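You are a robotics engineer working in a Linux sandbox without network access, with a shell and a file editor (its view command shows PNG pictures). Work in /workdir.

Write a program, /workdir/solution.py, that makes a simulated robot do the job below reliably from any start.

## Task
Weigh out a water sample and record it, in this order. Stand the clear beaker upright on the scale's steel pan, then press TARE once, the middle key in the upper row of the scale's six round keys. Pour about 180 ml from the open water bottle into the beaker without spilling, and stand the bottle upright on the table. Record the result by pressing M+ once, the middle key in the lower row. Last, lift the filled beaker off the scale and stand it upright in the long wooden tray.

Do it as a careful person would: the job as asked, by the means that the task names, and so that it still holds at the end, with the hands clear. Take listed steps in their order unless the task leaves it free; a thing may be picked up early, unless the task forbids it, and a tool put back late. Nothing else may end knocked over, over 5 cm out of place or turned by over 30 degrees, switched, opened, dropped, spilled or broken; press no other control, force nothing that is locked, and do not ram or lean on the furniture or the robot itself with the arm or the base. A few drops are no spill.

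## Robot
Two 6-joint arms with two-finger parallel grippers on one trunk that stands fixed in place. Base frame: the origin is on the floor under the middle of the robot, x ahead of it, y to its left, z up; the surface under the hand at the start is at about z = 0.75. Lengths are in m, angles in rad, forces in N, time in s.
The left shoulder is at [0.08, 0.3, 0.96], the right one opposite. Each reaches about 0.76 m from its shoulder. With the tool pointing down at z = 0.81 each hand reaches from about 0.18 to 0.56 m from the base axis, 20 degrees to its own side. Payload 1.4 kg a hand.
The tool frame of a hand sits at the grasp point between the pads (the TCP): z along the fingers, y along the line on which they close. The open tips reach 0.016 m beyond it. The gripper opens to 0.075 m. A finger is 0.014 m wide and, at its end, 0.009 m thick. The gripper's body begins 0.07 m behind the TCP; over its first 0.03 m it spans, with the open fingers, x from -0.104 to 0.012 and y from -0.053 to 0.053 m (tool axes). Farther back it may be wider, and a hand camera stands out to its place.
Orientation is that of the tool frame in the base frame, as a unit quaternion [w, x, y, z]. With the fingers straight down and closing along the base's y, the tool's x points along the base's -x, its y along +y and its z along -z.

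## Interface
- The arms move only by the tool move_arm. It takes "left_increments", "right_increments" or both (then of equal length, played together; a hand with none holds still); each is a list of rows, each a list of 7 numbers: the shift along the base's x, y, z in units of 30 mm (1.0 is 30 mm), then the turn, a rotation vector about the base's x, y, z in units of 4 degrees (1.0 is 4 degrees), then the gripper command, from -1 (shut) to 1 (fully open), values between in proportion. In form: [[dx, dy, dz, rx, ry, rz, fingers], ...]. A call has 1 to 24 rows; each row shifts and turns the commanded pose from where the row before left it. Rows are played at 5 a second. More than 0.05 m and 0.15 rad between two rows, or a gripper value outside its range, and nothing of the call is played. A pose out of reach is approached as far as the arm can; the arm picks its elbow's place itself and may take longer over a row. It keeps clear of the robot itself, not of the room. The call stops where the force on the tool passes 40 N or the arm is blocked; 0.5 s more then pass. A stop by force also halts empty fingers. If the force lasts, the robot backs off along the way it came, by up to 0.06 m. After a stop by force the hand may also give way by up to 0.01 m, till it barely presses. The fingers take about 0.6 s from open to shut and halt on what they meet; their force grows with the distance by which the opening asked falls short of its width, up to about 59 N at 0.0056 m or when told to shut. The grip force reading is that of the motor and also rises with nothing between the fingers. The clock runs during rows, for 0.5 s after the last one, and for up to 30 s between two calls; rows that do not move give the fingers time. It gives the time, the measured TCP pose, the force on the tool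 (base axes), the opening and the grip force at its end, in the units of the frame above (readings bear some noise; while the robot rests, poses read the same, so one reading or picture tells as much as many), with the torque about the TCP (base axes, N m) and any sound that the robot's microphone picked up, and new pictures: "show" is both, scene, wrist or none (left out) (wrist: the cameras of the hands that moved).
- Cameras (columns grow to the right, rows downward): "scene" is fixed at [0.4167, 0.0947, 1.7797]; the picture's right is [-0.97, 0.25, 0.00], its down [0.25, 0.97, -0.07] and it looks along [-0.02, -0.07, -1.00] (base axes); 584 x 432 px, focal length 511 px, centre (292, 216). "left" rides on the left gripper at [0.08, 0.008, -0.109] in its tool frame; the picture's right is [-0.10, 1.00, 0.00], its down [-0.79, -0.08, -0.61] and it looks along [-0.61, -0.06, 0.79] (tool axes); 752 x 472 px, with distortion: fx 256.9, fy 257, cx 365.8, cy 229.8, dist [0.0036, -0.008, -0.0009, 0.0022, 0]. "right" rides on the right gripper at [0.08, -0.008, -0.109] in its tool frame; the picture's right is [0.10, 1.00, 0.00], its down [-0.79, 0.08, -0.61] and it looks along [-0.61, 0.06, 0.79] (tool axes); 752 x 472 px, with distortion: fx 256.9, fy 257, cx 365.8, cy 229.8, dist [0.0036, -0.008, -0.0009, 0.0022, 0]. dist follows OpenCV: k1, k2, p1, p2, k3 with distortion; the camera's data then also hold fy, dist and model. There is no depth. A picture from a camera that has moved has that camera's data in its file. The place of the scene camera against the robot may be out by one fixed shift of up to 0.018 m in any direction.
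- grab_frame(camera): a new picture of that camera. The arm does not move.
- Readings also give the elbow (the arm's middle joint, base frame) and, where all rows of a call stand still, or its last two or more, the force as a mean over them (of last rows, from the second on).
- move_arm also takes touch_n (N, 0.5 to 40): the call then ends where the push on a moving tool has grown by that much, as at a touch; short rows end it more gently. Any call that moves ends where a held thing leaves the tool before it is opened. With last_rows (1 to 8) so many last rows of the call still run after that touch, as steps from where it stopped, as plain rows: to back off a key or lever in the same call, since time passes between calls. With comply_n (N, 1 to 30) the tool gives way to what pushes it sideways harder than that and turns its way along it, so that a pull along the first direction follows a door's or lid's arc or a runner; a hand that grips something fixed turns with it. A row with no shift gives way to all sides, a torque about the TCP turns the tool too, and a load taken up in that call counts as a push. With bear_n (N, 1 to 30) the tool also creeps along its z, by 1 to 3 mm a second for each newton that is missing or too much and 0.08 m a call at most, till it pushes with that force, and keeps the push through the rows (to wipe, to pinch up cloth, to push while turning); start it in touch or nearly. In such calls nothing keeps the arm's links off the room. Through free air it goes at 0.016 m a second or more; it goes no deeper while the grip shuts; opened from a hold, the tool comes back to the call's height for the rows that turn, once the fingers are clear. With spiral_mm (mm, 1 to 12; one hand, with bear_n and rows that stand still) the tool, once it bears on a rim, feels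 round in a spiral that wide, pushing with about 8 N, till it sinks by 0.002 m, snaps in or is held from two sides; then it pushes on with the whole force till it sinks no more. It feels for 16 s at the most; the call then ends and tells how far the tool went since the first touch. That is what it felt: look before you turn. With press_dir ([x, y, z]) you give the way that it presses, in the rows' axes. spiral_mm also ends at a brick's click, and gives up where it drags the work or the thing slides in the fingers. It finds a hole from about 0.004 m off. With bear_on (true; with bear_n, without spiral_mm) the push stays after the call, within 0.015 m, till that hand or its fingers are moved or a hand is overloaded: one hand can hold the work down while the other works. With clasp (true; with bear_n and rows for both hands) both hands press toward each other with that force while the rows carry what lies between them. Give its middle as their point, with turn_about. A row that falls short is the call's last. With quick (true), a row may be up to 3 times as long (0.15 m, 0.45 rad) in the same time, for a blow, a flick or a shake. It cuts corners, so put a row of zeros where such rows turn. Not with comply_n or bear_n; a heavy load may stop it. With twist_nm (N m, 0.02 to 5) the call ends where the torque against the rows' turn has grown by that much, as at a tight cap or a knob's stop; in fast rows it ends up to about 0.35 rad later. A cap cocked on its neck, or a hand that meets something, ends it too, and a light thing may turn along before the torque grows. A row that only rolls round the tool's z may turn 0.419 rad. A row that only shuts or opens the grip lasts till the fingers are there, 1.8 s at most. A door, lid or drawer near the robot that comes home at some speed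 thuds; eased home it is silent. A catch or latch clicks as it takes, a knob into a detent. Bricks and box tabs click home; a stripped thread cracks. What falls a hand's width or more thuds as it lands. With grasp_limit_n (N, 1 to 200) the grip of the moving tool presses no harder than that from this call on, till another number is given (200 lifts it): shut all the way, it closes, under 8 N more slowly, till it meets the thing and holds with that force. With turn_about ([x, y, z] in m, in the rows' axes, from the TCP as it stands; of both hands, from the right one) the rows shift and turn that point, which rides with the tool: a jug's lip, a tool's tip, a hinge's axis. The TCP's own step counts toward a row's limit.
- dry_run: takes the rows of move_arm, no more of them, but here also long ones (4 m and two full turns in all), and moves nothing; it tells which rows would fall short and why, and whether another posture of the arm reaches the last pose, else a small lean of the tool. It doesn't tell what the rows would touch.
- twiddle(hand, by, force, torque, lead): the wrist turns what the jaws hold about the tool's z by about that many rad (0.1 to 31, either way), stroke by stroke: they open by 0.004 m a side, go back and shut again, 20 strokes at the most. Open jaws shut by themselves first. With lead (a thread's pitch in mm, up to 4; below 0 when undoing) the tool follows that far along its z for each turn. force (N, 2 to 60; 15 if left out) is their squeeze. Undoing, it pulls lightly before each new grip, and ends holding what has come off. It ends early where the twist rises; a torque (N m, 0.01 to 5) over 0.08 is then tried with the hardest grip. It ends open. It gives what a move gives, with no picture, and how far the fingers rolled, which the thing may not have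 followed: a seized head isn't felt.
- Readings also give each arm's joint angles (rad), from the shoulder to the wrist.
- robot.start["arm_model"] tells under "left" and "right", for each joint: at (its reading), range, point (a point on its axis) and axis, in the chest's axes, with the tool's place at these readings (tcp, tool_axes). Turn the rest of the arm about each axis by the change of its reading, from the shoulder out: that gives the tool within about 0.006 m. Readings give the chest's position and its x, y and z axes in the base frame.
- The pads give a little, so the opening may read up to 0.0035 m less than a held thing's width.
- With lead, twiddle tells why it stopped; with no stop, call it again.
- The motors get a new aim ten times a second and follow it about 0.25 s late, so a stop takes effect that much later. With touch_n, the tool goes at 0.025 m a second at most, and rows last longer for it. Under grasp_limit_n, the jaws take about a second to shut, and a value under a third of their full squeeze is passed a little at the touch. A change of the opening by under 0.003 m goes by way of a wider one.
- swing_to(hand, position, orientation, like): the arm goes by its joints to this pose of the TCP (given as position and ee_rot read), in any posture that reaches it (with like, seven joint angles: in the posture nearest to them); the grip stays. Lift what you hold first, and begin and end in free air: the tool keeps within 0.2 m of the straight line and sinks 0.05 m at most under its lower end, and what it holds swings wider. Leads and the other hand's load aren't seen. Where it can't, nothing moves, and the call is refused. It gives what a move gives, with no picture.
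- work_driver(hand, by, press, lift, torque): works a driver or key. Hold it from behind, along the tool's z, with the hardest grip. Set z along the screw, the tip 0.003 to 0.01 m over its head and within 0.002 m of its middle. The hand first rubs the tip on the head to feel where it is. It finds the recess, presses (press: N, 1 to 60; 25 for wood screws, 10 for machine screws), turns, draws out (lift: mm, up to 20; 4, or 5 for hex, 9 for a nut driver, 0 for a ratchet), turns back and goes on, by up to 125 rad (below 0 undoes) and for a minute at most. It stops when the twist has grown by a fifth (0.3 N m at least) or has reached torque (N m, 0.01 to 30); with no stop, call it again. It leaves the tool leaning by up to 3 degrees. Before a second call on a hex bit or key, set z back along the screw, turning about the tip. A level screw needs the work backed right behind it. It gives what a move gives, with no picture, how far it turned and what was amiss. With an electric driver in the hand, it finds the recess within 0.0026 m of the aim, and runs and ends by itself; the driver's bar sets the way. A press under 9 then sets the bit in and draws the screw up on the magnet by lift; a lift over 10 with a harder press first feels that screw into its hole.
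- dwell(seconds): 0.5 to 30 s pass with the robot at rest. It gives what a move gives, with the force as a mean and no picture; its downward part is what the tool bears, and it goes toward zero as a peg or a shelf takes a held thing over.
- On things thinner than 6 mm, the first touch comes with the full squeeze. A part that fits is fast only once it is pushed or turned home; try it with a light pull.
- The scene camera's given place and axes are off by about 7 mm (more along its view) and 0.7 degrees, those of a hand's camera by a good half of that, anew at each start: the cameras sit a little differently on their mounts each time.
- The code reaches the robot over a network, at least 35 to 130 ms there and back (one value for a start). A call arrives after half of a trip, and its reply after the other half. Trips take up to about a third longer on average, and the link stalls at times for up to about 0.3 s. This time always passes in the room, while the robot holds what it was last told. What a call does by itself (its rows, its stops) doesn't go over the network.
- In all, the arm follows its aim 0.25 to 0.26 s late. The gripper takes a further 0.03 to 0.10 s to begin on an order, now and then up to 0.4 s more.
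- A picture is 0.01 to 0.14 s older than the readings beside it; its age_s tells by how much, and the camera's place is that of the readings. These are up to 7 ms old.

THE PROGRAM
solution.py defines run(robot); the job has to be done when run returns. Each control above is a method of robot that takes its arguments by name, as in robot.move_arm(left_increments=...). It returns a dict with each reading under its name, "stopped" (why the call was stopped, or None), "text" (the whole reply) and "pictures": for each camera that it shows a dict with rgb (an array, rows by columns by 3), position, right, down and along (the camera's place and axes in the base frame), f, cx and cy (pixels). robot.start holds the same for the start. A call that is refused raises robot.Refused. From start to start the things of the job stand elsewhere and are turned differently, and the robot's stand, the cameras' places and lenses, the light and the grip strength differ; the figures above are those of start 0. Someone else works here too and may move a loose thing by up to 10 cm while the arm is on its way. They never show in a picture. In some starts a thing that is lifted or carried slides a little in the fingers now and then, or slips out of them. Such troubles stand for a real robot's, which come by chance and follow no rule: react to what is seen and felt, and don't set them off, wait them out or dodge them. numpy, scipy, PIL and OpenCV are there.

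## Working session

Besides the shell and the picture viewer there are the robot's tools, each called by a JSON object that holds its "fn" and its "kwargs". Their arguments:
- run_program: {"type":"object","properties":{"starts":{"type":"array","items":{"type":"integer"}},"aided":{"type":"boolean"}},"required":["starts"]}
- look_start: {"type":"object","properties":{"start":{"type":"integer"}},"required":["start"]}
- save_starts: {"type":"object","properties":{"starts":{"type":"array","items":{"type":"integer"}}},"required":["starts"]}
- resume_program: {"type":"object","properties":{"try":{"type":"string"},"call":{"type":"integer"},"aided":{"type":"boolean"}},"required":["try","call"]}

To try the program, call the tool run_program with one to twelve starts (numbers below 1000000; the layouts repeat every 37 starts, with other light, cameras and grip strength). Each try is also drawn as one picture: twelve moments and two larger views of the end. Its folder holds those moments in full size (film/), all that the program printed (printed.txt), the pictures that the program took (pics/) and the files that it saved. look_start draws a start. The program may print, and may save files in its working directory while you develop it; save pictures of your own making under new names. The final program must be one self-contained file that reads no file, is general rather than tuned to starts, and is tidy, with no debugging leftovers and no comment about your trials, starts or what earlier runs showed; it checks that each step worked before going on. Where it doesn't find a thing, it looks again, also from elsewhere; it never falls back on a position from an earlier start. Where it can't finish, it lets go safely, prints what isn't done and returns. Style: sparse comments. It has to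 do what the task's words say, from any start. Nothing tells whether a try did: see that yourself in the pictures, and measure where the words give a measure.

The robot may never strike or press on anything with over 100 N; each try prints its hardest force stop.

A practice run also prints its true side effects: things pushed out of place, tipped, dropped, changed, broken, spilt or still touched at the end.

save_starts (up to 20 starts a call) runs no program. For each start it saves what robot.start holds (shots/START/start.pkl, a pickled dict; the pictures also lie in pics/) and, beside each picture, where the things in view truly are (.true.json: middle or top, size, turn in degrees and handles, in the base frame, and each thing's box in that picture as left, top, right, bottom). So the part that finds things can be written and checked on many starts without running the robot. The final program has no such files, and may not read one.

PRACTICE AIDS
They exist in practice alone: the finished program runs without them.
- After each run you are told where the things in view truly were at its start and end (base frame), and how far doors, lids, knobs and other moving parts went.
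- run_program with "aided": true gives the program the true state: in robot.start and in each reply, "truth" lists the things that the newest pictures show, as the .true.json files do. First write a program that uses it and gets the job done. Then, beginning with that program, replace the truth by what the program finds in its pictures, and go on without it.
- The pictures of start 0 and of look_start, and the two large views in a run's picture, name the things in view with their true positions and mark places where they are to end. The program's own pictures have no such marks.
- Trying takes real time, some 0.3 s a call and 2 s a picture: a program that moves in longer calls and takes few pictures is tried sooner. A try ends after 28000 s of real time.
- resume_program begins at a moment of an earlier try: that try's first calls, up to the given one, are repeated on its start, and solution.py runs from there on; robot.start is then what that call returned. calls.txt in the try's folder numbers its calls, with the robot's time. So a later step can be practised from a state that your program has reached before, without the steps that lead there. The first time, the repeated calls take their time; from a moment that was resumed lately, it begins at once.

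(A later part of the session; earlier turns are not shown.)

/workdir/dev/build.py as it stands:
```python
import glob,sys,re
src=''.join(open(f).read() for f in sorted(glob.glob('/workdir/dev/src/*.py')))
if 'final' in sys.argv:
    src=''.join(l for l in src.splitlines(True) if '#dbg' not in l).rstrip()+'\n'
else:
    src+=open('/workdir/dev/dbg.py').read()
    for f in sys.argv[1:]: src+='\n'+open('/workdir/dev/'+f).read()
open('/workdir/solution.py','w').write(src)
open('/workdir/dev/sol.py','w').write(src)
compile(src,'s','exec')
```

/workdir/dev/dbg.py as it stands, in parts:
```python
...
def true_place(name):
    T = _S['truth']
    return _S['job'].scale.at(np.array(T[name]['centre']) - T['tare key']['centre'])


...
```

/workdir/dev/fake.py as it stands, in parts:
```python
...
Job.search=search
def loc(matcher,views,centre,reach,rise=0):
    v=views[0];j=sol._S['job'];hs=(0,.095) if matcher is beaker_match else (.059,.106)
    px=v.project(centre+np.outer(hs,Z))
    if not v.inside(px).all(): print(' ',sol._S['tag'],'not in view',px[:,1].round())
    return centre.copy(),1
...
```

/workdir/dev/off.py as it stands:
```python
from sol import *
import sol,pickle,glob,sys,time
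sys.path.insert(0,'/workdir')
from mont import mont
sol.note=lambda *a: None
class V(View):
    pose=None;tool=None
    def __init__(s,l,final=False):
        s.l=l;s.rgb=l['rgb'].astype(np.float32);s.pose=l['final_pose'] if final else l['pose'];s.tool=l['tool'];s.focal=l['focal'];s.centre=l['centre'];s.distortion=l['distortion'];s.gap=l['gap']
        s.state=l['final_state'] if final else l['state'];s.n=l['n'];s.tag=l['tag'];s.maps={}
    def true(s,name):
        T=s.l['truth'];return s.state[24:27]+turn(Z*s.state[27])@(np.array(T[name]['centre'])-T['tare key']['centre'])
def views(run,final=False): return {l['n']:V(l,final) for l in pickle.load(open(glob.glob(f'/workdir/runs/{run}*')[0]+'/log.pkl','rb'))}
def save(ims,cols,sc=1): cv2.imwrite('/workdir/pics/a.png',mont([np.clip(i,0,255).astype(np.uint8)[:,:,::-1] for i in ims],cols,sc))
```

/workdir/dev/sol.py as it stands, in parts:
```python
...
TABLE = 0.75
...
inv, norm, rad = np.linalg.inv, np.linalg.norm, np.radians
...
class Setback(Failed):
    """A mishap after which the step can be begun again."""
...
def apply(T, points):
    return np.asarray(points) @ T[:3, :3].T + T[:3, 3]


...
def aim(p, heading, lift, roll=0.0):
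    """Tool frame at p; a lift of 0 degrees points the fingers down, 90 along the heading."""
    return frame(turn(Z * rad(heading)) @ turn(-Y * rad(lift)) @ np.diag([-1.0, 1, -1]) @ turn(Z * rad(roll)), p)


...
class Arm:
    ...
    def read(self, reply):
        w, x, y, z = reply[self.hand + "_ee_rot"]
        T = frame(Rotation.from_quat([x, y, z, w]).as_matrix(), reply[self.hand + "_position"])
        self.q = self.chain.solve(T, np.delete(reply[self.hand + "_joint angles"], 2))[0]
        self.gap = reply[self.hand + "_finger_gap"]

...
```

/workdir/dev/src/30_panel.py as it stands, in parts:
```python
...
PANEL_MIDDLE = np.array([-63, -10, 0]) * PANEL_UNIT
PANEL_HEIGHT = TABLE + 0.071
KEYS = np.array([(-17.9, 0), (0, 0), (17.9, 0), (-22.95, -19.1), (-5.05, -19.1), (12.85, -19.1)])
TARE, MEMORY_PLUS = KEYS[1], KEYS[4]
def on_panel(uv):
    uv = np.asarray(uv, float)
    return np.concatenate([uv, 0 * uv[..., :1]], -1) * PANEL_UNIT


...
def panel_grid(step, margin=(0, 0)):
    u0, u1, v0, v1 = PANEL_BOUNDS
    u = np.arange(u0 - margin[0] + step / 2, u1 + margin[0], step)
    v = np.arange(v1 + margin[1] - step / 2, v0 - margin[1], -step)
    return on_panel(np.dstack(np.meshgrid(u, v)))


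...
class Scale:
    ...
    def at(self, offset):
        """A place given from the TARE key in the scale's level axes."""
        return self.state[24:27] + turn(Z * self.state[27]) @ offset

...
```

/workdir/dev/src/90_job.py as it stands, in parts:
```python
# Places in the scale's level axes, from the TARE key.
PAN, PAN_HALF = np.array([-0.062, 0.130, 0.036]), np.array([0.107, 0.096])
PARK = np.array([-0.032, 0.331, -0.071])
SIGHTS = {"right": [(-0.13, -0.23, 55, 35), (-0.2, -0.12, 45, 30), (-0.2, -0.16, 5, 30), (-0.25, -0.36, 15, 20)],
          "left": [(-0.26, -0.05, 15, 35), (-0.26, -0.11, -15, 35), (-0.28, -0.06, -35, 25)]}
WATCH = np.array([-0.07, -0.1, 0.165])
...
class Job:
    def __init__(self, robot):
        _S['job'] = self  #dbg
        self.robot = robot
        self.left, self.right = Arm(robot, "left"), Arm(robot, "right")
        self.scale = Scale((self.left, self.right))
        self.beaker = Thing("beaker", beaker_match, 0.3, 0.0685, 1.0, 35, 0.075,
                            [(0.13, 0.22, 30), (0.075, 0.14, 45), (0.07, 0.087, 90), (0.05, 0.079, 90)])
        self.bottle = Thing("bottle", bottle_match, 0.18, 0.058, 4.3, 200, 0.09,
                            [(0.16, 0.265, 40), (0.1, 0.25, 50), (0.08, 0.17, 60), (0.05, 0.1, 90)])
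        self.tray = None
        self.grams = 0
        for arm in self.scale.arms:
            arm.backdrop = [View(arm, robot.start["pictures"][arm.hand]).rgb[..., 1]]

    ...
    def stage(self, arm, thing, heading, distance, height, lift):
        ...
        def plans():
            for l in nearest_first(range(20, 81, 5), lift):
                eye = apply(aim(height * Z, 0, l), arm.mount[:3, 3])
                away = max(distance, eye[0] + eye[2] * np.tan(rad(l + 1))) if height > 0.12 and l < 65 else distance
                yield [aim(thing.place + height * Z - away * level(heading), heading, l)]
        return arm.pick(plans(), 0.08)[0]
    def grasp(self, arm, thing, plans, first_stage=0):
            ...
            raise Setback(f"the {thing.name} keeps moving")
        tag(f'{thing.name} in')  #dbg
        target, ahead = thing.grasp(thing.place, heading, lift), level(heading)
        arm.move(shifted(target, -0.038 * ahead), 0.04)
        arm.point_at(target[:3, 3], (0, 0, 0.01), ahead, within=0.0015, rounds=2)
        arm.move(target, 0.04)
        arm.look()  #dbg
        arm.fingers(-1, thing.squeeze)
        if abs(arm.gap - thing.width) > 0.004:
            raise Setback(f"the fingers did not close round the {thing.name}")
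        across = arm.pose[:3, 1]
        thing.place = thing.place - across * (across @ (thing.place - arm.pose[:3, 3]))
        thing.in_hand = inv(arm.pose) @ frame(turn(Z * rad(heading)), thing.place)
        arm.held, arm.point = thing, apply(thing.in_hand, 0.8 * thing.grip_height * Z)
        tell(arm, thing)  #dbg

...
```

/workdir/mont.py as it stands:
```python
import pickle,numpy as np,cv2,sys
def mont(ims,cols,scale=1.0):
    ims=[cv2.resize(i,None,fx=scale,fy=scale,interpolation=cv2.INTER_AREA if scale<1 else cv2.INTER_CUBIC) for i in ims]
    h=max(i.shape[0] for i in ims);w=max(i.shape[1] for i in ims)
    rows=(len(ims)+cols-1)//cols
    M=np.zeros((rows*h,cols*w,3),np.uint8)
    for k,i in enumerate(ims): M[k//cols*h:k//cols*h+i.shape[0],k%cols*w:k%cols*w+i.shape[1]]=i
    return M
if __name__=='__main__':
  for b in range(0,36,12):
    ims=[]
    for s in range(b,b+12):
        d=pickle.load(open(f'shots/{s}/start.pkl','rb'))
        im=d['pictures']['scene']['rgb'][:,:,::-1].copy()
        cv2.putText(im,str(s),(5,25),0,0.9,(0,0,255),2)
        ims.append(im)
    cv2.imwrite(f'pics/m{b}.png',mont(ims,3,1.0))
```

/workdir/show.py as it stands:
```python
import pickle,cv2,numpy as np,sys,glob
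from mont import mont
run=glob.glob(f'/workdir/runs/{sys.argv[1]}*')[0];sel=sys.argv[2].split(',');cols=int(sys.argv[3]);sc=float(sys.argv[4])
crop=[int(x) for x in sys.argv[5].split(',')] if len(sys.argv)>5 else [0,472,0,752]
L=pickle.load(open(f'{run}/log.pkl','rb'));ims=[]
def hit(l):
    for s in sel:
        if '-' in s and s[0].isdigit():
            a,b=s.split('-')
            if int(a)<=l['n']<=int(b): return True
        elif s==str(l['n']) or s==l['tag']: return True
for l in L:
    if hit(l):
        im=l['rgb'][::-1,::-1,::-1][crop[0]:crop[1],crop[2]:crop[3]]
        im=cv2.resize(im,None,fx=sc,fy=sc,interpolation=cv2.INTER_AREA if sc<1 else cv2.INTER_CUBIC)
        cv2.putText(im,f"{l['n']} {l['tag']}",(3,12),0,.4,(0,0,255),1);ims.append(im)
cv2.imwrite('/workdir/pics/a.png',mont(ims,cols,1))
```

View /workdir/pics/a.png

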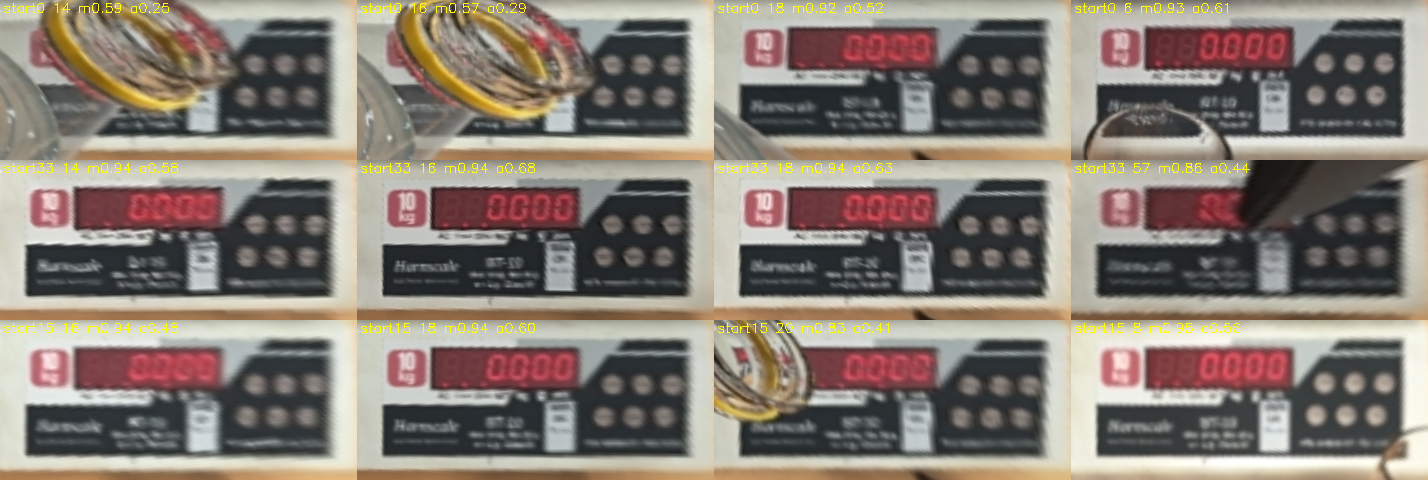

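```bash
cd /workdir/dev; python - <<'EOF'
p='src/30_panel.py';s=open(p).read()
s=s.replace('PANEL_HEIGHT = TABLE + 0.071\n','PANEL_HEIGHT, KEY_HEIGHT = TABLE + 0.07, 0.0028\n')
s=s.replace('''    return on_panel(np.dstack(np.meshgrid(u, v)))
''','''    uv = np.dstack(np.meshgrid(u, v))
    to_key = norm(uv[:, :, None] - KEYS, axis=-1).min(-1)
    return on_panel(uv) + np.clip(8.5 - to_key, 0, 1)[..., None] * KEY_HEIGHT * Z
''')
open(p,'w').write(s)
p='src/90_job.py';s=open(p).read()
s=s.replace('np.array([-0.062, 0.130, 0.036])','np.array([-0.062, 0.129, 0.037])').replace('[-0.032, 0.331, -0.071]','[-0.032, 0.33, -0.07]')
s=s.replace('''"left": [(-0.26, -0.05, 15, 35), (-0.26, -0.11, -15, 35), (-0.28, -0.06, -35, 25)]}''','''"left": [(-0.26, -0.05, 15, 35), (-0.3, -0.16, -10, 40), (-0.25, -0.11, -20, 35), (-0.28, -0.04, -35, 25)]}''')
s=s.replace('0.3, 0.0685, 1.0, 35, 0.075','0.36, 0.069, 1.0, 25, 0.075')
s=s.replace('''0.18, 0.058, 4.3, 200, 0.09,
                            [(0.16, 0.265, 40), (0.1, 0.25, 50), (0.08, 0.17, 60), (0.05, 0.1, 90)]''','''0.36, 0.06, 4.3, 30, 0.088,
                            [(0.16, 0.265, 40), (0.14, 0.2, 55), (0.09, 0.14, 65), (0.052, 0.098, 90)]''')
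s=s.replace('''                eye = apply(aim(height * Z, 0, l), arm.mount[:3, 3])
                away = max(distance, eye[0] + eye[2] * np.tan(rad(l + 1))) if height > 0.12 and l < 65 else distance
''','''                eye = apply(aim((height - thing.grip_height + 0.06) * Z, 0, l), arm.mount[:3, 3])
                away = max(distance, eye[0] + eye[2] * np.tan(rad(l + 1)))
''')
s=s.replace('''        if abs(arm.gap - thing.width) > 0.004:
            raise Setback(f"the fingers did not close round the {thing.name}")
''','''        if abs(arm.gap - thing.width) > 0.0045:
            raise Setback(f"the fingers did not close round the {thing.name}")
''')
open(p,'w').write(s)
p='dbg.py';s=open(p).read()
s=s.replace("at(np.array(T[name]['centre']) - T['tare key']['centre'])","at(np.array(T[name]['centre']) - T['tare key']['centre'] + [0, -.0009, .0011])")
open(p,'w').write(s)
p='off.py';s=open(p).read()
s=s.replace("(np.array(T[name]['centre'])-T['tare key']['centre'])","(np.array(T[name]['centre'])-T['tare key']['centre']+[0,-.0009,.0011])")
open(p,'w').write(s)
EOF
python build.py; sed -i 's/def loc(matcher,views,centre,reach,rise=0)/def loc(matcher,views,centre,reach)/' fake.py; python fake.py 0,9,26,15,35,33
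```

```text
start 0
start 9
  bottle in left miss 0.0 room [2.19 1.59 0.18 0.04 1.24 1.98]
start 26
start 15
start 35
start 33
150 84
```

{"fn": "run_program", "kwargs": {"starts": [0,33], "aided": true}}

```text
start 0: the program ran to its end; ended at 231 s after 153 calls; force stops 0; side effects: water tipped; spilled 237 ml or g; something was spilt; picture: runs/010_start0/film.png
truly, at the start (base frame, m): lab beaker middle [0.518, -0.06, 0.797], turned 116.0 degrees; weighing surface top [0.588, 0.177, 0.857], turned 0.0 degrees; tare key middle [0.65, 0.047, 0.821], slid to -0.0 (shut 0.0, open 0.001); water bottle middle [0.397, 0.014, 0.856], turned 96.0 degrees; work table top [0.807, -0.2, 0.75], turned 0.0 degrees; memory plus key middle [0.645, 0.032, 0.809], slid to -0.0 (shut 0.0, open 0.001); weight tray top [0.54, -0.21, 0.756], turned 0.0 degrees; steel weighing bowl middle [0.45, -0.35, 0.774], turned 0.0 degrees; scale power switch middle [0.47, 0.141, 0.805], turned to 12.0 degrees (shut -12.0, open 12.0); wooden weight tray middle [0.54, -0.21, 0.758], turned 0.0 degrees; steel scale pan middle [0.588, 0.177, 0.851], turned 0.0 degrees; bench scale middle [0.588, 0.151, 0.802], turned 0.0 degrees; ballast tub middle [0.528, -0.512, 0.793], turned 28.0 degrees; nut middle [0.703, -0.337, 0.758], turned 13.0 degrees; nut middle [0.713, -0.351, 0.758], turned 31.0 degrees; soup spoon middle [0.625, -0.55, 0.759], turned 79.0 degrees
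truly, at the end (base frame, m): lab beaker middle [0.555, 0.139, 0.904], turned 142.0 degrees; weighing surface top [0.588, 0.177, 0.857], turned 0.0 degrees; tare key middle [0.65, 0.047, 0.821], slid to -0.0 (shut 0.0, open 0.001); water bottle middle [0.728, 0.365, 0.781], turned 92.0 degrees; memory plus key middle [0.645, 0.032, 0.809], slid to -0.0 (shut 0.0, open 0.001); weight tray top [0.54, -0.21, 0.756], turned 0.0 degrees; zero key middle [0.632, 0.047, 0.821], slid to -0.0 (shut 0.0, open 0.001); pieces key middle [0.627, 0.032, 0.809], slid to -0.0 (shut 0.0, open 0.001); unit key middle [0.668, 0.047, 0.821], slid to -0.0 (shut 0.0, open 0.001); cal key middle [0.663, 0.032, 0.809], slid to -0.0 (shut 0.0, open 0.001); steel scale pan middle [0.588, 0.177, 0.851], turned 0.0 degrees; bench scale middle [0.588, 0.151, 0.802], turned 0.0 degrees; wooden weight tray middle [0.54, -0.21, 0.758], turned 0.0 degrees; scale power switch middle [0.47, 0.141, 0.805], turned to 12.0 degrees (shut -12.0, open 12.0); weight case lid middle [0.85, -0.21, 0.8], turned to -0.0 degrees (shut 0.0, open 105.0); nut middle [0.703, -0.337, 0.758], turned 13.0 degrees
truly, parts that move: tare key slides from 0 (shut) to 1 (open) mm: -0 at the start, -0 to 1.1 on the way, -0 at the end; memory plus key slides from 0 (shut) to 1 (open) mm: -0 at the start, -0 to -0 on the way, -0 at the end; scale power switch turns from -12 (shut) to 12 (open) degrees: 12 at the start, 12 to 12 on the way, 12 at the end; zero key slides from 0 (shut) to 1 (open) mm: -0 at the start, -0 to -0 on the way, -0 at the end; pieces key slides from 0 (shut) to 1 (open) mm: -0 at the start, -0 to -0 on the way, -0 at the end; cal key slides from 0 (shut) to 1 (open) mm: -0 at the start, -0 to -0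 on the way, -0 at the end; unit key slides from 0 (shut) to 1 (open) mm: -0 at the start, -0 to -0 on the way, -0 at the end; weight case lid turns from 0 (shut) to 105 (open) degrees: -0 at the start, -0 to -0 on the way, -0 at the end
Stopped because the bottle is not where it was. Not done: pour the sample and stand the bottle on the table; press M+; stand the beaker in the tray

start 33: the program ran to its end; ended at 277 s after 153 calls; force stops 0; side effects: none; picture: runs/010_start33/film.png
truly, at the start (base frame, m): lab beaker middle [0.722, -0.052, 0.797], turned 17.0 degrees; weighing surface top [0.588, 0.177, 0.857], turned 0.0 degrees; tare key middle [0.65, 0.047, 0.821], slid to -0.0 (shut 0.0, open 0.001); water bottle middle [0.379, -0.084, 0.856], turned -168.0 degrees; work table top [0.807, -0.2, 0.75], turned 0.0 degrees; memory plus key middle [0.645, 0.032, 0.809], slid to -0.0 (shut 0.0, open 0.001); weight tray top [0.599, -0.175, 0.756], turned -90.0 degrees; steel weighing bowl middle [0.45, -0.35, 0.774], turned 0.0 degrees; scale power switch middle [0.47, 0.141, 0.805], turned to 12.0 degrees (shut -12.0, open 12.0); steel scale pan middle [0.588, 0.177, 0.851], turned 0.0 degrees; bench scale middle [0.588, 0.151, 0.802], turned 0.0 degrees; wooden weight tray middle [0.599, -0.175, 0.758], turned -90.0 degrees; ballast tub middle [0.528, -0.512, 0.793], turned 28.0 degrees; nut middle [0.703, -0.337, 0.758], turned 13.0 degrees; nut middle [0.713, -0.351, 0.758], turned 31.0 degrees; soup spoon middle [0.625, -0.55, 0.759], turned 79.0 degrees
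truly, at the end (base frame, m): lab beaker middle [0.722, -0.052, 0.797], turned 17.0 degrees; weighing surface top [0.588, 0.177, 0.857], turned 0.0 degrees; water bottle middle [0.379, -0.084, 0.856], turned -168.0 degrees; weight tray top [0.599, -0.175, 0.756], turned -90.0 degrees; steel weighing bowl middle [0.45, -0.35, 0.774], turned 0.0 degrees; ballast tub middle [0.528, -0.512, 0.793], turned 28.0 degrees; wooden weight tray middle [0.599, -0.175, 0.758], turned -90.0 degrees; scale power switch middle [0.47, 0.141, 0.805], turned to 12.0 degrees (shut -12.0, open 12.0); nut middle [0.703, -0.337, 0.758], turned 13.0 degrees; soup spoon middle [0.625, -0.55, 0.759], turned 79.0 degrees; nut middle [0.713, -0.351, 0.758], turned 31.0 degrees; jar lid middle [0.735, -0.465, 0.834], turned -35.0 degrees; nut middle [0.722, -0.346, 0.766], turned 17.0 degrees; yellow sample dish middle [0.72, -0.34, 0.763], turned 0.0 degrees; steel scale pan middle [0.588, 0.177, 0.851], turned 0.0 degrees; nut middle [0.722, -0.336, 0.758], turned 51.0 degrees
truly, parts that move: tare key slides from 0 (shut) to 1 (open) mm: -0 at the start, -0 to -0 on the way, -0 at the end; memory plus key slides from 0 (shut) to 1 (open) mm: -0 at the start, -0 to -0 on the way, -0 at the end; scale power switch turns from -12 (shut) to 12 (open) degrees: 12 at the start, 12 to 12 on the way, 12 at the end; zero key slides from 0 (shut) to 1 (open) mm: -0 at the start, -0 to -0 on the way, -0 at the end; pieces key slides from 0 (shut) to 1 (open) mm: -0 at the start, -0 to -0 on the way, -0 at the end; cal key slides from 0 (shut) to 1 (open) mm: -0 at the start, -0 to -0 on the way, -0 at the end; unit key slides from 0 (shut) to 1 (open) mm: -0 at the start, -0 to -0 on the way, -0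 at the end
the fingers did not close round the bottle; trying again
the fingers did not close round the bottle; trying again
the fingers did not close round the bottle; trying again
the bottle is not where it was; trying again
the fingers did not close round the bottle; trying again
Stopped because the bottle could not be handled. Not done: move the bottle aside; stand the beaker on the pan; press TARE; pour the sample and stand the bottle on the table; press M+; stand the beaker in the tray
```

```bash
cd /workdir/runs; grep -m3 -B1 'did not close' 010_start33/out.txt | cut -c1-170; sed -n '/bottle stage 0/,/== press/p' 010_start0/out.txt | sed -E 's/ F \[[^]]*\]//; s/ +/ /g' | cut -c1-150
```

```text
[35 82s]    l 5 at [301 -66 882] err [-77.3  20.3  40.9] [ 4.3 16.4  0. ] gap 0.0 F [-1.3, 2.5, -0.1]
[35 82s] SETBACK the fingers did not close round the bottle
--
[63 129s]    l 5 at [244  20 931] err [-139.8  107.5   93.2] [ 11.6  26.  -31.4] gap 0.0 F [-0.6, 1.1, -0.1]
[63 129s] SETBACK the fingers did not close round the bottle
--
[91 175s]    l 5 at [239  32 964] err [-146.3  120.   126.7] [  6.8  32.3 -30.7] gap 0.0 F [-0.6, 1.0, 0.0]
[91 175s] SETBACK the fingers did not close round the bottle
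[20 31s] == bottle stage 0
[21 64s] l 9 at [ 234 12 1015] err [-1.5 2.4 -0.3] [0.2 0.1 0.2] gap 0.0749
[22 64s] FOUND bottle wide [404. 11. 747.] match 0.59 error [ 6.6 4. -3.6]
[22 64s] == bottle stage 1
[23 67s] l 5 at [262 12 946] err [-1.5 0.5 -0.6] [ 0.1 0.2 -0. ] gap 0.0749
[24 67s] FOUND bottle wide [402. 10. 750.] match 0.68 error [ 4.6 3. -1.1]
[24 67s] == bottle stage 2
[25 71s] l 8 at [312 11 889] err [-0.1 0.7 -0.2] [ 0. -0.3 0.1] gap 0.0749
[26 71s] FOUND bottle near [401. 11. 751.] match 0.72 error [ 3.6 3.5 -0.1]
[26 71s] == bottle stage 3
[27 74s] l 7 at [348 12 848] err [-1. 1.6 -0.9] [ 0.2 0.1 -0.1] gap 0.0749
[28 74s] FOUND bottle near [402. 10. 753.] match 0.59 error [4.6 2.5 2.4]
[28 74s] == bottle in
[29 76s] l 5 at [367 10 839] err [-0.3 0.8 -1.7] [-0. -0.2 0. ] gap 0.0749
[30 77s] l 2 at [369 8 845] err [ 2.6 -1.6 4.2] [-1.3 -1.4 0.7] gap 0.0749
[31 78s] l 2 at [370 9 845] err [ 3. -0.7 4.2] [-1.1 -1.4 0.9] gap 0.0749
[32 80s] l 7 at [406 7 845] err [ 1.4 -2.3 4.3] [-1.2 -1.6 1. ] gap 0.0749
[34 82s] l 5 at [408 8 846] err [ 3. -1.5 4.8] [-1. -1.6 1. ] gap 0.0606
[35 82s] HELD bottle [397. 7. 752.] tilt 0 slide in tool [ 2.5 0.9 -4.2] fresh
[35 82s] == bottle lift
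[36 85s] l 8 at [411 7 874] err [ 3.3 -0.9 3.2] [-0.9 -1.2 1. ] gap 0.0606
[37 85s] HELD bottle [400. 6. 778.] tilt 1 slide in tool [ 4.5 0.8 -3.8] fresh
[38 87s] l 9 at [410 6 991] err [ 2.3 -1.8 5.5] [-1.3 -1.4 0.8] gap 0.0606
[39 87s] HELD bottle [400. 5. 895.] tilt 2 slide in tool [ 3.9 0.7 -2.9] fresh
[40 93s] l 24 at [629 371 994] err [ 2.2 -0.4 8.3] [ 0.3 -2.3 1.2] gap 0.0606
[41 94s] l 2 at [630 372 993] err [3.2 0.5 8. ] [ 0.3 -2.3 1.1] gap 0.0606
[42 94s] HELD bottle [614. 373. 898.] tilt 2 slide in tool [ 4.4 4.1 -8.9] fresh
[42 94s] == bottle down
[43 97s] l 13 at [630 373 872] err [2.9 1.7 8.8] [ 0.3 -1.8 0.6] gap 0.0606
[44 98s] l 2 at [628 370 866] err [ 0.9 -1.3 2.3] [-0. -0.8 -0.1] gap 0.0606
[45 98s] HELD bottle [612. 374. 770.] tilt 0 slide in tool [ 5. 5.7 -8.6] fresh
[46 100s] l 8 at [628 371 847] err [ 1.1 -0.4 5.2] [-0. -1.1 -0.1] gap 0.0606
[47 103s] l 9 at [628 370 845] err [ 1.1 -0.9 3.2] [ 0.1 -1.1 -0. ] gap 0.0606
[48 103s] HELD bottle [613. 374. 752.] tilt 0 slide in tool [ 1.8 5.3 -8.5] fresh
[49 104s] l 4 at [628 371 846] err [0.1 0.7 1. ] [-0.1 -0.2 0.1] gap 0.0606
[50 106s] l 5 at [628 371 846] err [0.1 0.9 1.1] [-0.1 -0.2 0.1] gap 0.0748
[50 106s] == bottle stage 3
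[51 108s] l 7 at [570 367 846] err [-1.3 -1.8 -2.5] [-0.3 0.6 0.1] gap 0.0748
[52 108s] FOUND bottle near [621. 373. 753.] match 0.63 error [ 7.8 -0.9 1.9]
[52 108s] == bottle in
[53 111s] l 5 at [587 372 841] err [ 0.9 -1. 0.8] [ 0. -0.4 0.1] gap 0.0748
[54 113s] l 7 at [624 373 842] err [0.4 0.7 1.6] [ 0.1 -0.4 0.1] gap 0.0748
[56 115s] l 5 at [625 371 841] err [ 1. -2. 0.5] [-0.1 -0.3 -0. ] gap 0.0608
[57 115s] HELD bottle [613. 375. 752.] tilt 0 slide in tool [ 2.2 4.1 -7.5] fresh
[57 115s] == beaker stage 0
[58 118s] r 9 at [ 398 -126 967] err [-1.4 -0.9 -1.6] [-0.2 0.2 -0.1] gap 0.0748
[59 118s] FOUND beaker wide [516. -63. 746.] match 0.73 error [-1.4 4.9 -4.6]
[59 118s] == beaker stage 1
[60 121s] r 6 at [450 -98 886] err [-0.3 -0.4 -0.1] [-0.3 0.1 -0.3] gap 0.0748
[61 121s] FOUND beaker wide [517. -63. 748.] match 0.68 error [-0.9 4.4 -3.1]
[61 121s] == beaker stage 2
[62 125s] r 6 at [454 -96 834] err [-0.7 -0.2 -1. ] [-0.2 -0. -0.5] gap 0.0748
[63 125s] FOUND beaker near [515. -66. 749.] match 0.55 error [-2.4 1.9 -2.1]
[63 125s] == beaker stage 3
[64 127s] r 4 at [472 -89 829] err [1.2 0.2 1.1] [ 0. -0.3 -0.2] gap 0.0748
[65 127s] FOUND beaker near [516. -67. 749.] match 0.6 error [-1.4 0.9 -1.6]
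[65 127s] == beaker in
[66 129s] r 4 at [487 -82 825] err [2. 0.9 0.8] [-0. -0. 0.] gap 0.0748
[67 130s] r 2 at [490 -81 827] err [4.6 2.1 3.2] [ 0.4 -0.9 0.1] gap 0.0748
[68 131s] r 2 at [492 -79 830] err [6.7 3.6 6.1] [ 1. -1.5 0.4] gap 0.0748
[69 133s] r 7 at [524 -62 830] err [5. 3.4 6.3] [ 1. -1.9 0.5] gap 0.0748
[71 135s] r 5 at [524 -62 830] err [5.2 3.1 6.3] [ 1. -1.9 0.5] gap 0.073
[72 135s] HELD beaker [522. -64. 752.] tilt 0 slide in tool [-5.6 -0. 3.8] fresh
[72 135s] == beaker lift
[73 137s] r 8 at [529 -61 858] err [4.6 1.7 2.7] [ 0.8 -1.5 -0. ] gap 0.073
[74 137s] HELD beaker [526. -62. 778.] tilt 1 slide in tool [-3.5 0.5 3.6] fresh
[75 140s] r 9 at [531 -61 978] err [7.1 1.4 3.7] [ 0.5 -1.6 0. ] gap 0.073
[76 140s] HELD beaker [528. -62. 897.] tilt 2 slide in tool [-2.9 1.1 3.5] fresh
[77 143s] r 14 at [560 145 984] err [4.2 5.3 9.8] [ 1.5 -1.7 0. ] gap 0.073
[78 143s] HELD beaker [555. 143. 900.] tilt 2 slide in tool [0.8 1.5 3.4] fresh
[78 143s] == beaker down
[79 145s] r 4 at [559 145 961] err [3.3 4.5 1.7] [ 0.8 -1.1 -0. ] gap 0.073
[80 146s] r 2 at [553 139 954] err [-2.6 -0.6 -5.3] [-0.2 0.5 0.3] gap 0.073
[81 147s] r 2 at [557 140 965] err [ 1. -0.1 5.7] [ 0.4 -0.5 0. ] gap 0.073
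[82 147s] HELD beaker [548. 140. 881.] tilt 1 slide in tool [0.9 6. 3.3] fresh
[83 149s] r 8 at [558 141 942] err [2.4 1.3 5.4] [ 0.7 -0.8 -0. ] gap 0.073
[84 151s] r 9 at [559 142 941] err [3. 2. 4.1] [ 1.1 -0.9 -0.1] gap 0.0729
[85 151s] HELD beaker [551. 141. 859.] tilt 1 slide in tool [-0.3 4.3 2. ] fresh
[86 153s] r 4 at [558 143 942] err [-0.6 0.6 0.9] [0.1 0. 0.1] gap 0.0729
[87 154s] r 5 at [558 143 942] err [-0.4 0.5 1. ] [0.1 0. 0.1] gap 0.0751
[87 154s] == withdraw
[88 157s] r 8 at [525 112 960] err [-0.8 0.4 -6. ] [-0.4 0.4 -0. ] gap 0.0751
[89 158s] r 5 at [ 501 88 1013] err [ 1.7 0.3 -2.3] [-0. -0.1 -0.1] gap 0.0751
[89 158s] == check pan
[90 160s] r 8 at [581 -61 988] err [ 1.6 -0.4 2.2] [ 0.3 -0.2 -0.3] gap 0.0003
[91 160s] panel right 0.87 0.59 off [ 2.47 -1.64 2.81 0.96 -0.81 0.11]
[91 160s] FOUND beaker near [551. 139. 860.] match 0.45 error [-1.4 -0.8 2.2]
[92 160s] display '0098' 0.11 0.62 77.0
[94 163s] display '0098' 0.13 0.62 78.0
[94 163s] == press
```

View /workdir/runs/010_start0/film.png

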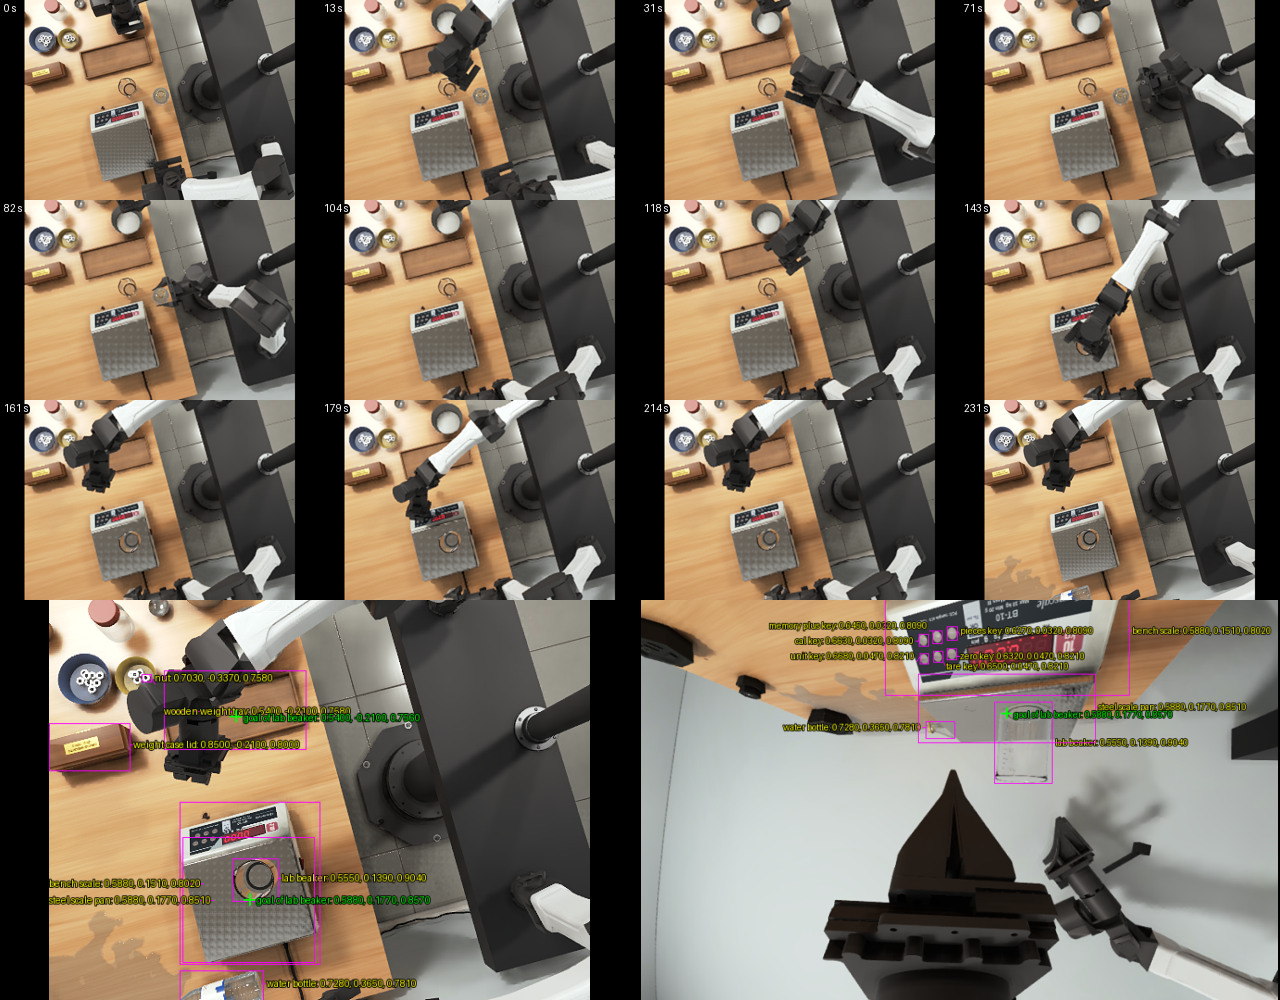

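```bash
cd /workdir/runs; sed -n '/== press/,$p' 010_start0/out.txt | sed -E 's/ F \[[^]]*\]//; s/ +/ /g' | cut -c1-150 | grep -v 'display' | awk '/POUR/{n++; if(n>2&&n<20){skip=1;next}} skip&&/ l 2 /{skip=0;next} {print}' | head -70; sed -n '/bottle stage 0/,/SETBACK/p' 010_start33/out.txt | head -22 | sed -E 's/ +/ /g' | cut -c1-150
```

```text
[94 163s] == press
[95 165s] r 6 at [644 -30 904] err [3.6 0.7 5.3] [ 0.2 -0.9 -0.1] gap 0.0003
[96 167s] r 5 at [649 10 860] err [1.8 1.3 3.4] [ 0.2 -0.6 0.1] gap 0.0003
[97 167s] panel right 0.85 0.56 off [-0.99 0.37 0.97 1.1 -0.48 -0.07]
[97 167s] tip [ 3.21 3.65 30. ] {}
[98 169s] r 6 at [647 17 848] err [ 0.6 -0.2 1.7] [-0.2 -0.2 0. ] gap 0.0003
[99 170s] r 2 at [646 17 846] err [-0.7 -0.3 -0.7] [-0.5 0.3 -0.3] gap 0.0003
[100 171s] r 2 at [647 18 848] err [1. 0.9 1.4] [-0.1 -0.1 -0.3] gap 0.0003
[101 172s] r 2 at [645 16 842] err [-1.6 -1. -5.1] [-0.8 1. -0.6] gap 0.0003
[102 172s] panel right 0.83 0.51 off [-0.98 0.58 0.53 0.97 -0.41 -0.23]
[102 172s] tip [-1.4 -3.98 12.57] {}
[103 174s] r 4 at [647 18 844] err [ 0.1 -2. 2.1] [-0.5 0.2 -0.5] gap 0.0003
[104 174s] panel right 0.84 0.51 off [-0.64 0.51 0.29 0.92 -0.33 -0.16]
[104 174s] tip [ 0.16 -0.17 12.98] {}
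[105 178s] r 9 at [649 25 836] err [ 1.9 -1.5 2.7] [-0.4 -0. -0.5] gap 0.0003
[106 178s] tip [ 0.79 -0.63 3.74] {} clicks 0
[107 179s] r 3 at [648 26 835] err [ 1.6 -0.1 1.7] [-0.2 -0.3 -0.5] gap 0.0003 heard: click
[108 179s] tip [ 0.92 -0.61 2.24] {'tare key': 0.0011} clicks 1
[109 180s] r 3 at [648 26 836] err [ 1. -0.6 2. ] [-0.4 -0.1 -0.5] gap 0.0003
[110 180s] tip [ 0.72 -0.57 3.25] {'tare key': 0.0003} clicks 1
[111 182s] r 5 at [643 11 838] err [ -3.3 -2.9 -11.1] [-1.3 1.4 -0.4] gap 0.0003 heard: click
[112 184s] r 6 at [638 -32 891] err [-2.5 -1.1 -7.7] [-1. 1.2 -0.4] gap 0.0003
[112 184s] clicks 2
[113 186s] r 6 at [580 -61 982] err [ 0.6 1.1 -3.1] [-0.1 0.1 0.1] gap 0.0003
[114 186s] panel right 0.89 0.62 off [ 1.62 -0.41 1.56 0.78 -0.56 -0.09]
[118 189s] r 3 at [580 -62 983] err [ 0.5 0.8 -1.8] [-0. -0. 0.3] gap 0.0003
[119 189s] panel right 0.89 0.62 off [ 1.36 -0.49 1.51 0.81 -0.53 -0.09]
[119 189s] == bottle lift
[120 192s] l 7 at [626 370 865] err [ 1.3 -0.8 -0.7] [-0.1 -0.1 0.3] gap 0.0608
[121 192s] HELD bottle [618. 371. 774.] tilt 1 slide in tool [ 4. 1.2 -3.6] fresh
[122 194s] l 9 at [626 368 985] err [ 1.5 -2.1 -1.4] [-0.4 -0.2 -0.1] gap 0.0608
[123 194s] HELD bottle [619. 369. 893.] tilt 1 slide in tool [ 4. 0.3 -2.9] fresh
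[123 194s] == tilt
[124 194s] FOUND beaker near [552. 141. 858.] match 0.44 error [-0.4 2. -0. ]
[125 199s] l 16 at [560 249 959] err [1.8 0.1 0.9] [-0.1 -0.4 0.3] gap 0.0607
[126 199s] HELD bottle [553. 241. 864.] tilt 45 slide in tool [ 4.3 1.5 -2.7] fresh
[128 201s] l 8 at [561 264 957] err [ 2.9 -0.4 9.8] [-1.2 -2.1 0.1] gap 0.0607
[128 201s] == pour
[129 201s] POUR 201.2 tilt 58 grams 93 56 [-3.1 2.1 -0.8] {}
[130 202s] l 2 at [561 264 956] err [ 2.5 -0.6 9. ] [-1.3 -2.2 0.1] gap 0.0607
[131 202s] POUR 202.3 tilt 58.0 grams 188 56 [-2.7 2.3 -0. ] {}
[131 202s] == untilt
[132 204s] l 2 at [562 268 963] err [ 3.5 -2.9 19.9] [-3.2 -4.7 0.1] gap 0.0609
[137 206s] poured 476
[138 208s] l 7 at [548 250 919] err [-10.2 0.4 -39.5] [ 0.8 7.1 -0.6] gap 0.0607
[139 211s] l 11 at [614 364 937] err [-14.4 -3. -44.2] [-1.2 7.8 0.2] gap 0.0607
[140 211s] HELD bottle [609. 364. 847.] tilt 8 slide in tool [ 3.2 0.1 -3.2] fresh
[140 211s] == bottle down
[141 214s] l 13 at [621 364 845] err [ -8. -2.7 -14.1] [-0.8 3.1 -0.2] gap 0.0594
[142 215s] l 2 at [623 365 846] err [ -6. -1.8 -13.3] [-0.7 2.3 0.1] gap 0.0596
[143 216s] l 2 at [625 366 848] err [ -3.9 -0.3 -10.8] [-0. 1.9 0.2] gap 0.0596
[144 216s] HELD bottle [620. 366. 756.] tilt 13 slide in tool [ 4.5 -0.5 -0.8] fresh
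[145 219s] l 8 at [634 365 845] err [ 5.3 -1.4 8.3] [ 0.1 -1.9 -0.5] gap 0.0592
[146 221s] l 9 at [634 365 845] err [ 5.7 -1.7 8.1] [ 0.1 -2.3 -0.5] gap 0.0589
[147 221s] HELD bottle [631. 364. 753.] tilt 19 slide in tool [ 3.6 -1.3 1.5] fresh
[148 223s] l 4 at [635 363 845] err [ 0.5 -1.7 0.2] [-0.1 -0.1 -0.2] gap 0.0589
[149 225s] l 5 at [635 363 845] err [ 0.5 -1.7 0.2] [-0.1 -0.1 -0.1] gap 0.0751
[149 225s] == withdraw
[150 227s] l 8 at [590 365 867] err [ 0.2 -1. -2.9] [-0.3 0.3 0. ] gap 0.0751
[151 229s] l 9 at [ 554 367 1014] err [-0.6 0.1 -0.7] [0.1 0.2 0.2] gap 0.0751
[152 231s] l 5 at [ 475 368 1016] err [ 0.9 -1. 0.3] [ 0.1 -0.1 0.1] gap 0.0751
[153 231s] FOUND bottle near [608. 350. 749.] match 0.17 error [-126.5 -2.2 73.4]
[153 231s] FAILED the bottle is not where it was Traceback (most recent call last):
 File "solution.py", line 1205, in run
 step()
 ~~~~^^
 File "solution.py", line 1160, in pour
 self.inspect(arm, bottle)
 ~~~~~~~~~~~~^^^^^^^^^^^^^
 File "solution.py", line 985, in inspect
[20 32s] == bottle stage 0
[21 64s] l 7 at [ 233 -5 1016] err [-0.4 0.4 0.3] [-0. -0. -0.] gap 0.0747 F [3.6, -5.2, 3.2]
[22 64s] FOUND bottle wide [377. -88. 749.] match 0.55 error [ 3.2 -1.5 -1.6]
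[22 64s] == bottle stage 1
[23 67s] l 5 at [242 -50 948] err [-0.2 1.6 -1.6] [ 0.1 0.1 -0.1] gap 0.0747 F [0.6, 1.2, 1.8]
[24 67s] FOUND bottle wide [376. -86. 752.] match 0.66 error [ 2.2 -0. 0.9]
[24 67s] == bottle stage 2
[25 71s] l 8 at [288 -62 891] err [-1. 1. -0.7] [-0.1 -0.1 -0.1] gap 0.0747 F [-0.5, -0.2, 3.1]
[26 71s] FOUND bottle near [376. -85. 753.] match 0.7 error [2.7 1. 1.9]
[26 71s] == bottle stage 3
[27 72s] l 7 at [294 -63 885] err [-31.8 9. 34.4] [ 4.7 16.8 0.3] gap 0.0747 F [-1.1, 0.7, 4.3] left hand out of reach, approached as far as the arm c
[28 73s] l 2 at [294 -63 885] err [-32. 8.7 34.2] [ 4.6 16.8 0.1] gap 0.0747 F [0.1, 0.6, 1.3] left hand out of reach, approached as far as the arm ca
[29 73s] FOUND bottle near [375. -85. 753.] match 0.73 error [1.7 1. 1.9]
[29 73s] == bottle in
[30 75s] l 5 at [300 -64 881] err [-41.3 11.8 40.5] [ 4.5 16.5 0.3] gap 0.0747 F [-2.4, 6.4, 1.2] left hand out of reach, approached as far as the arm
[31 76s] l 2 at [300 -64 881] err [-41.3 11.7 40.6] [ 4.4 16.5 0.2] gap 0.0747 F [-2.9, 3.8, 0.1] left hand out of reach, approached as far as the arm
[32 77s] l 2 at [300 -64 881] err [-41.3 11.7 40.6] [ 4.4 16.5 0.2] gap 0.0747 F [-0.9, 3.5, 1.0] left hand out of reach, approached as far as the arm
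[33 78s] l 7 at [300 -64 881] err [-78. 21.5 40.7] [ 4.3 16.5 0.3] gap 0.0747 F [-1.9, 3.4, 1.6] left hand out of reach, approached as far as the arm 
[35 82s] l 5 at [301 -66 882] err [-77.3 20.3 40.9] [ 4.3 16.4 0. ] gap 0.0 F [-1.3, 2.5, -0.1]
[35 82s] SETBACK the fingers did not close round the bottle
[47 98s] == bottle stage 0
[48 107s] l 7 at [ 92 -63 1125] err [-129.8 -18.6 109.4] [ -6.3 4.7 -25.1] gap 0.0748 F [2.0, 6.0, -6.9] left hand out of reach, approached as far as 
```

```bash
cd /workdir; python show.py 010_start0 "127,129,133,126" 2 1.0
```

```text
(no output)
```

View /workdir/pics/a.png

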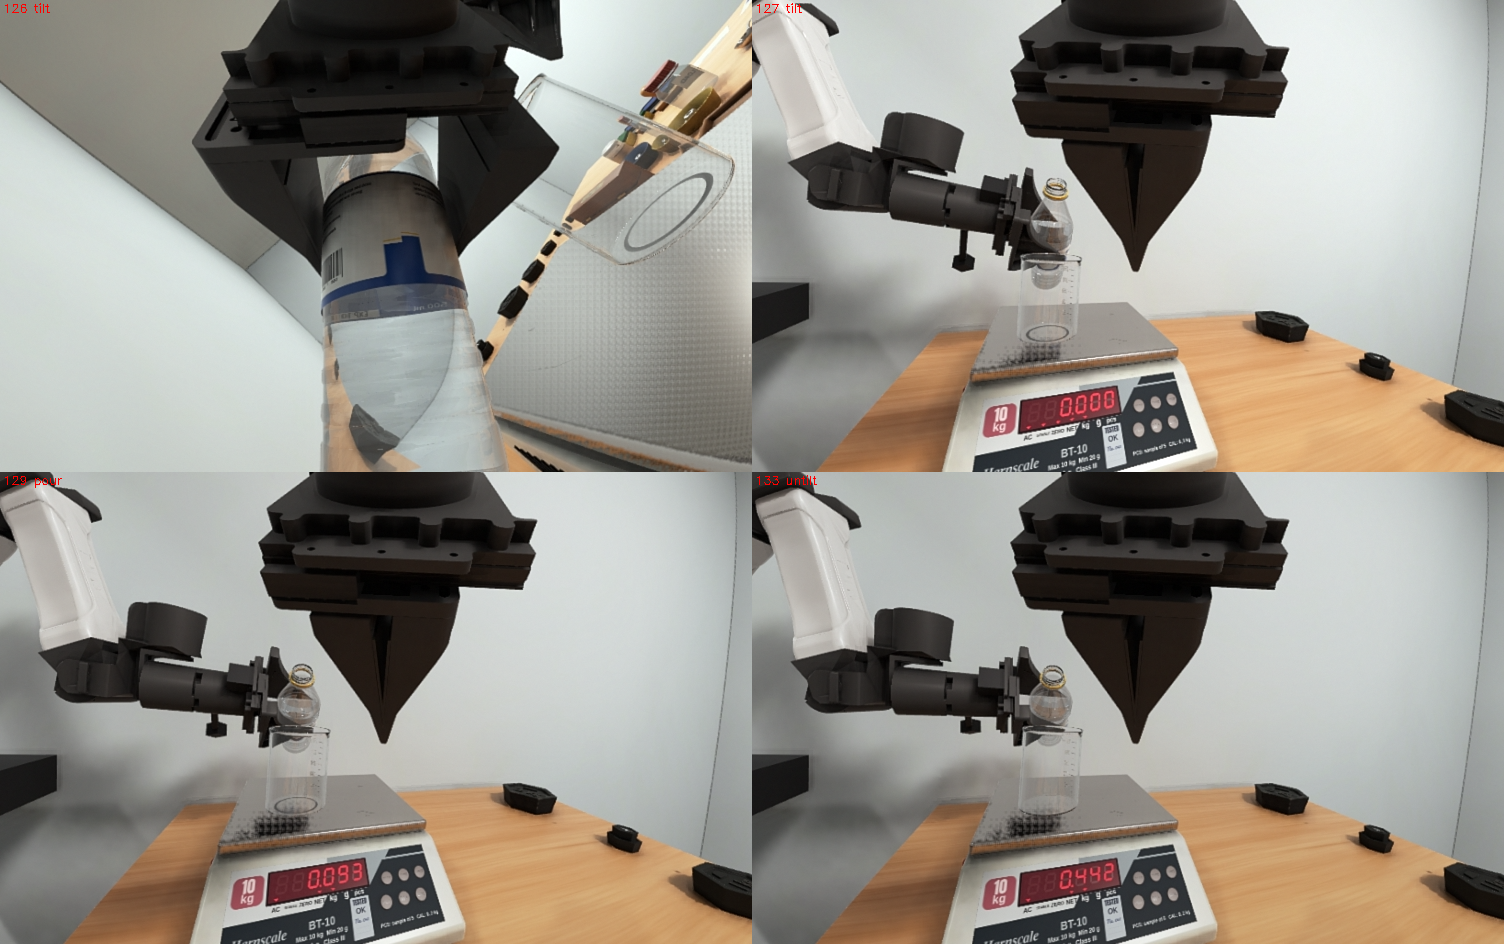

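```bash
cd /workdir; python show.py 010_start0 "127,129,133" 3 3.2 160,360,200,360
```

```text
(no output)
```

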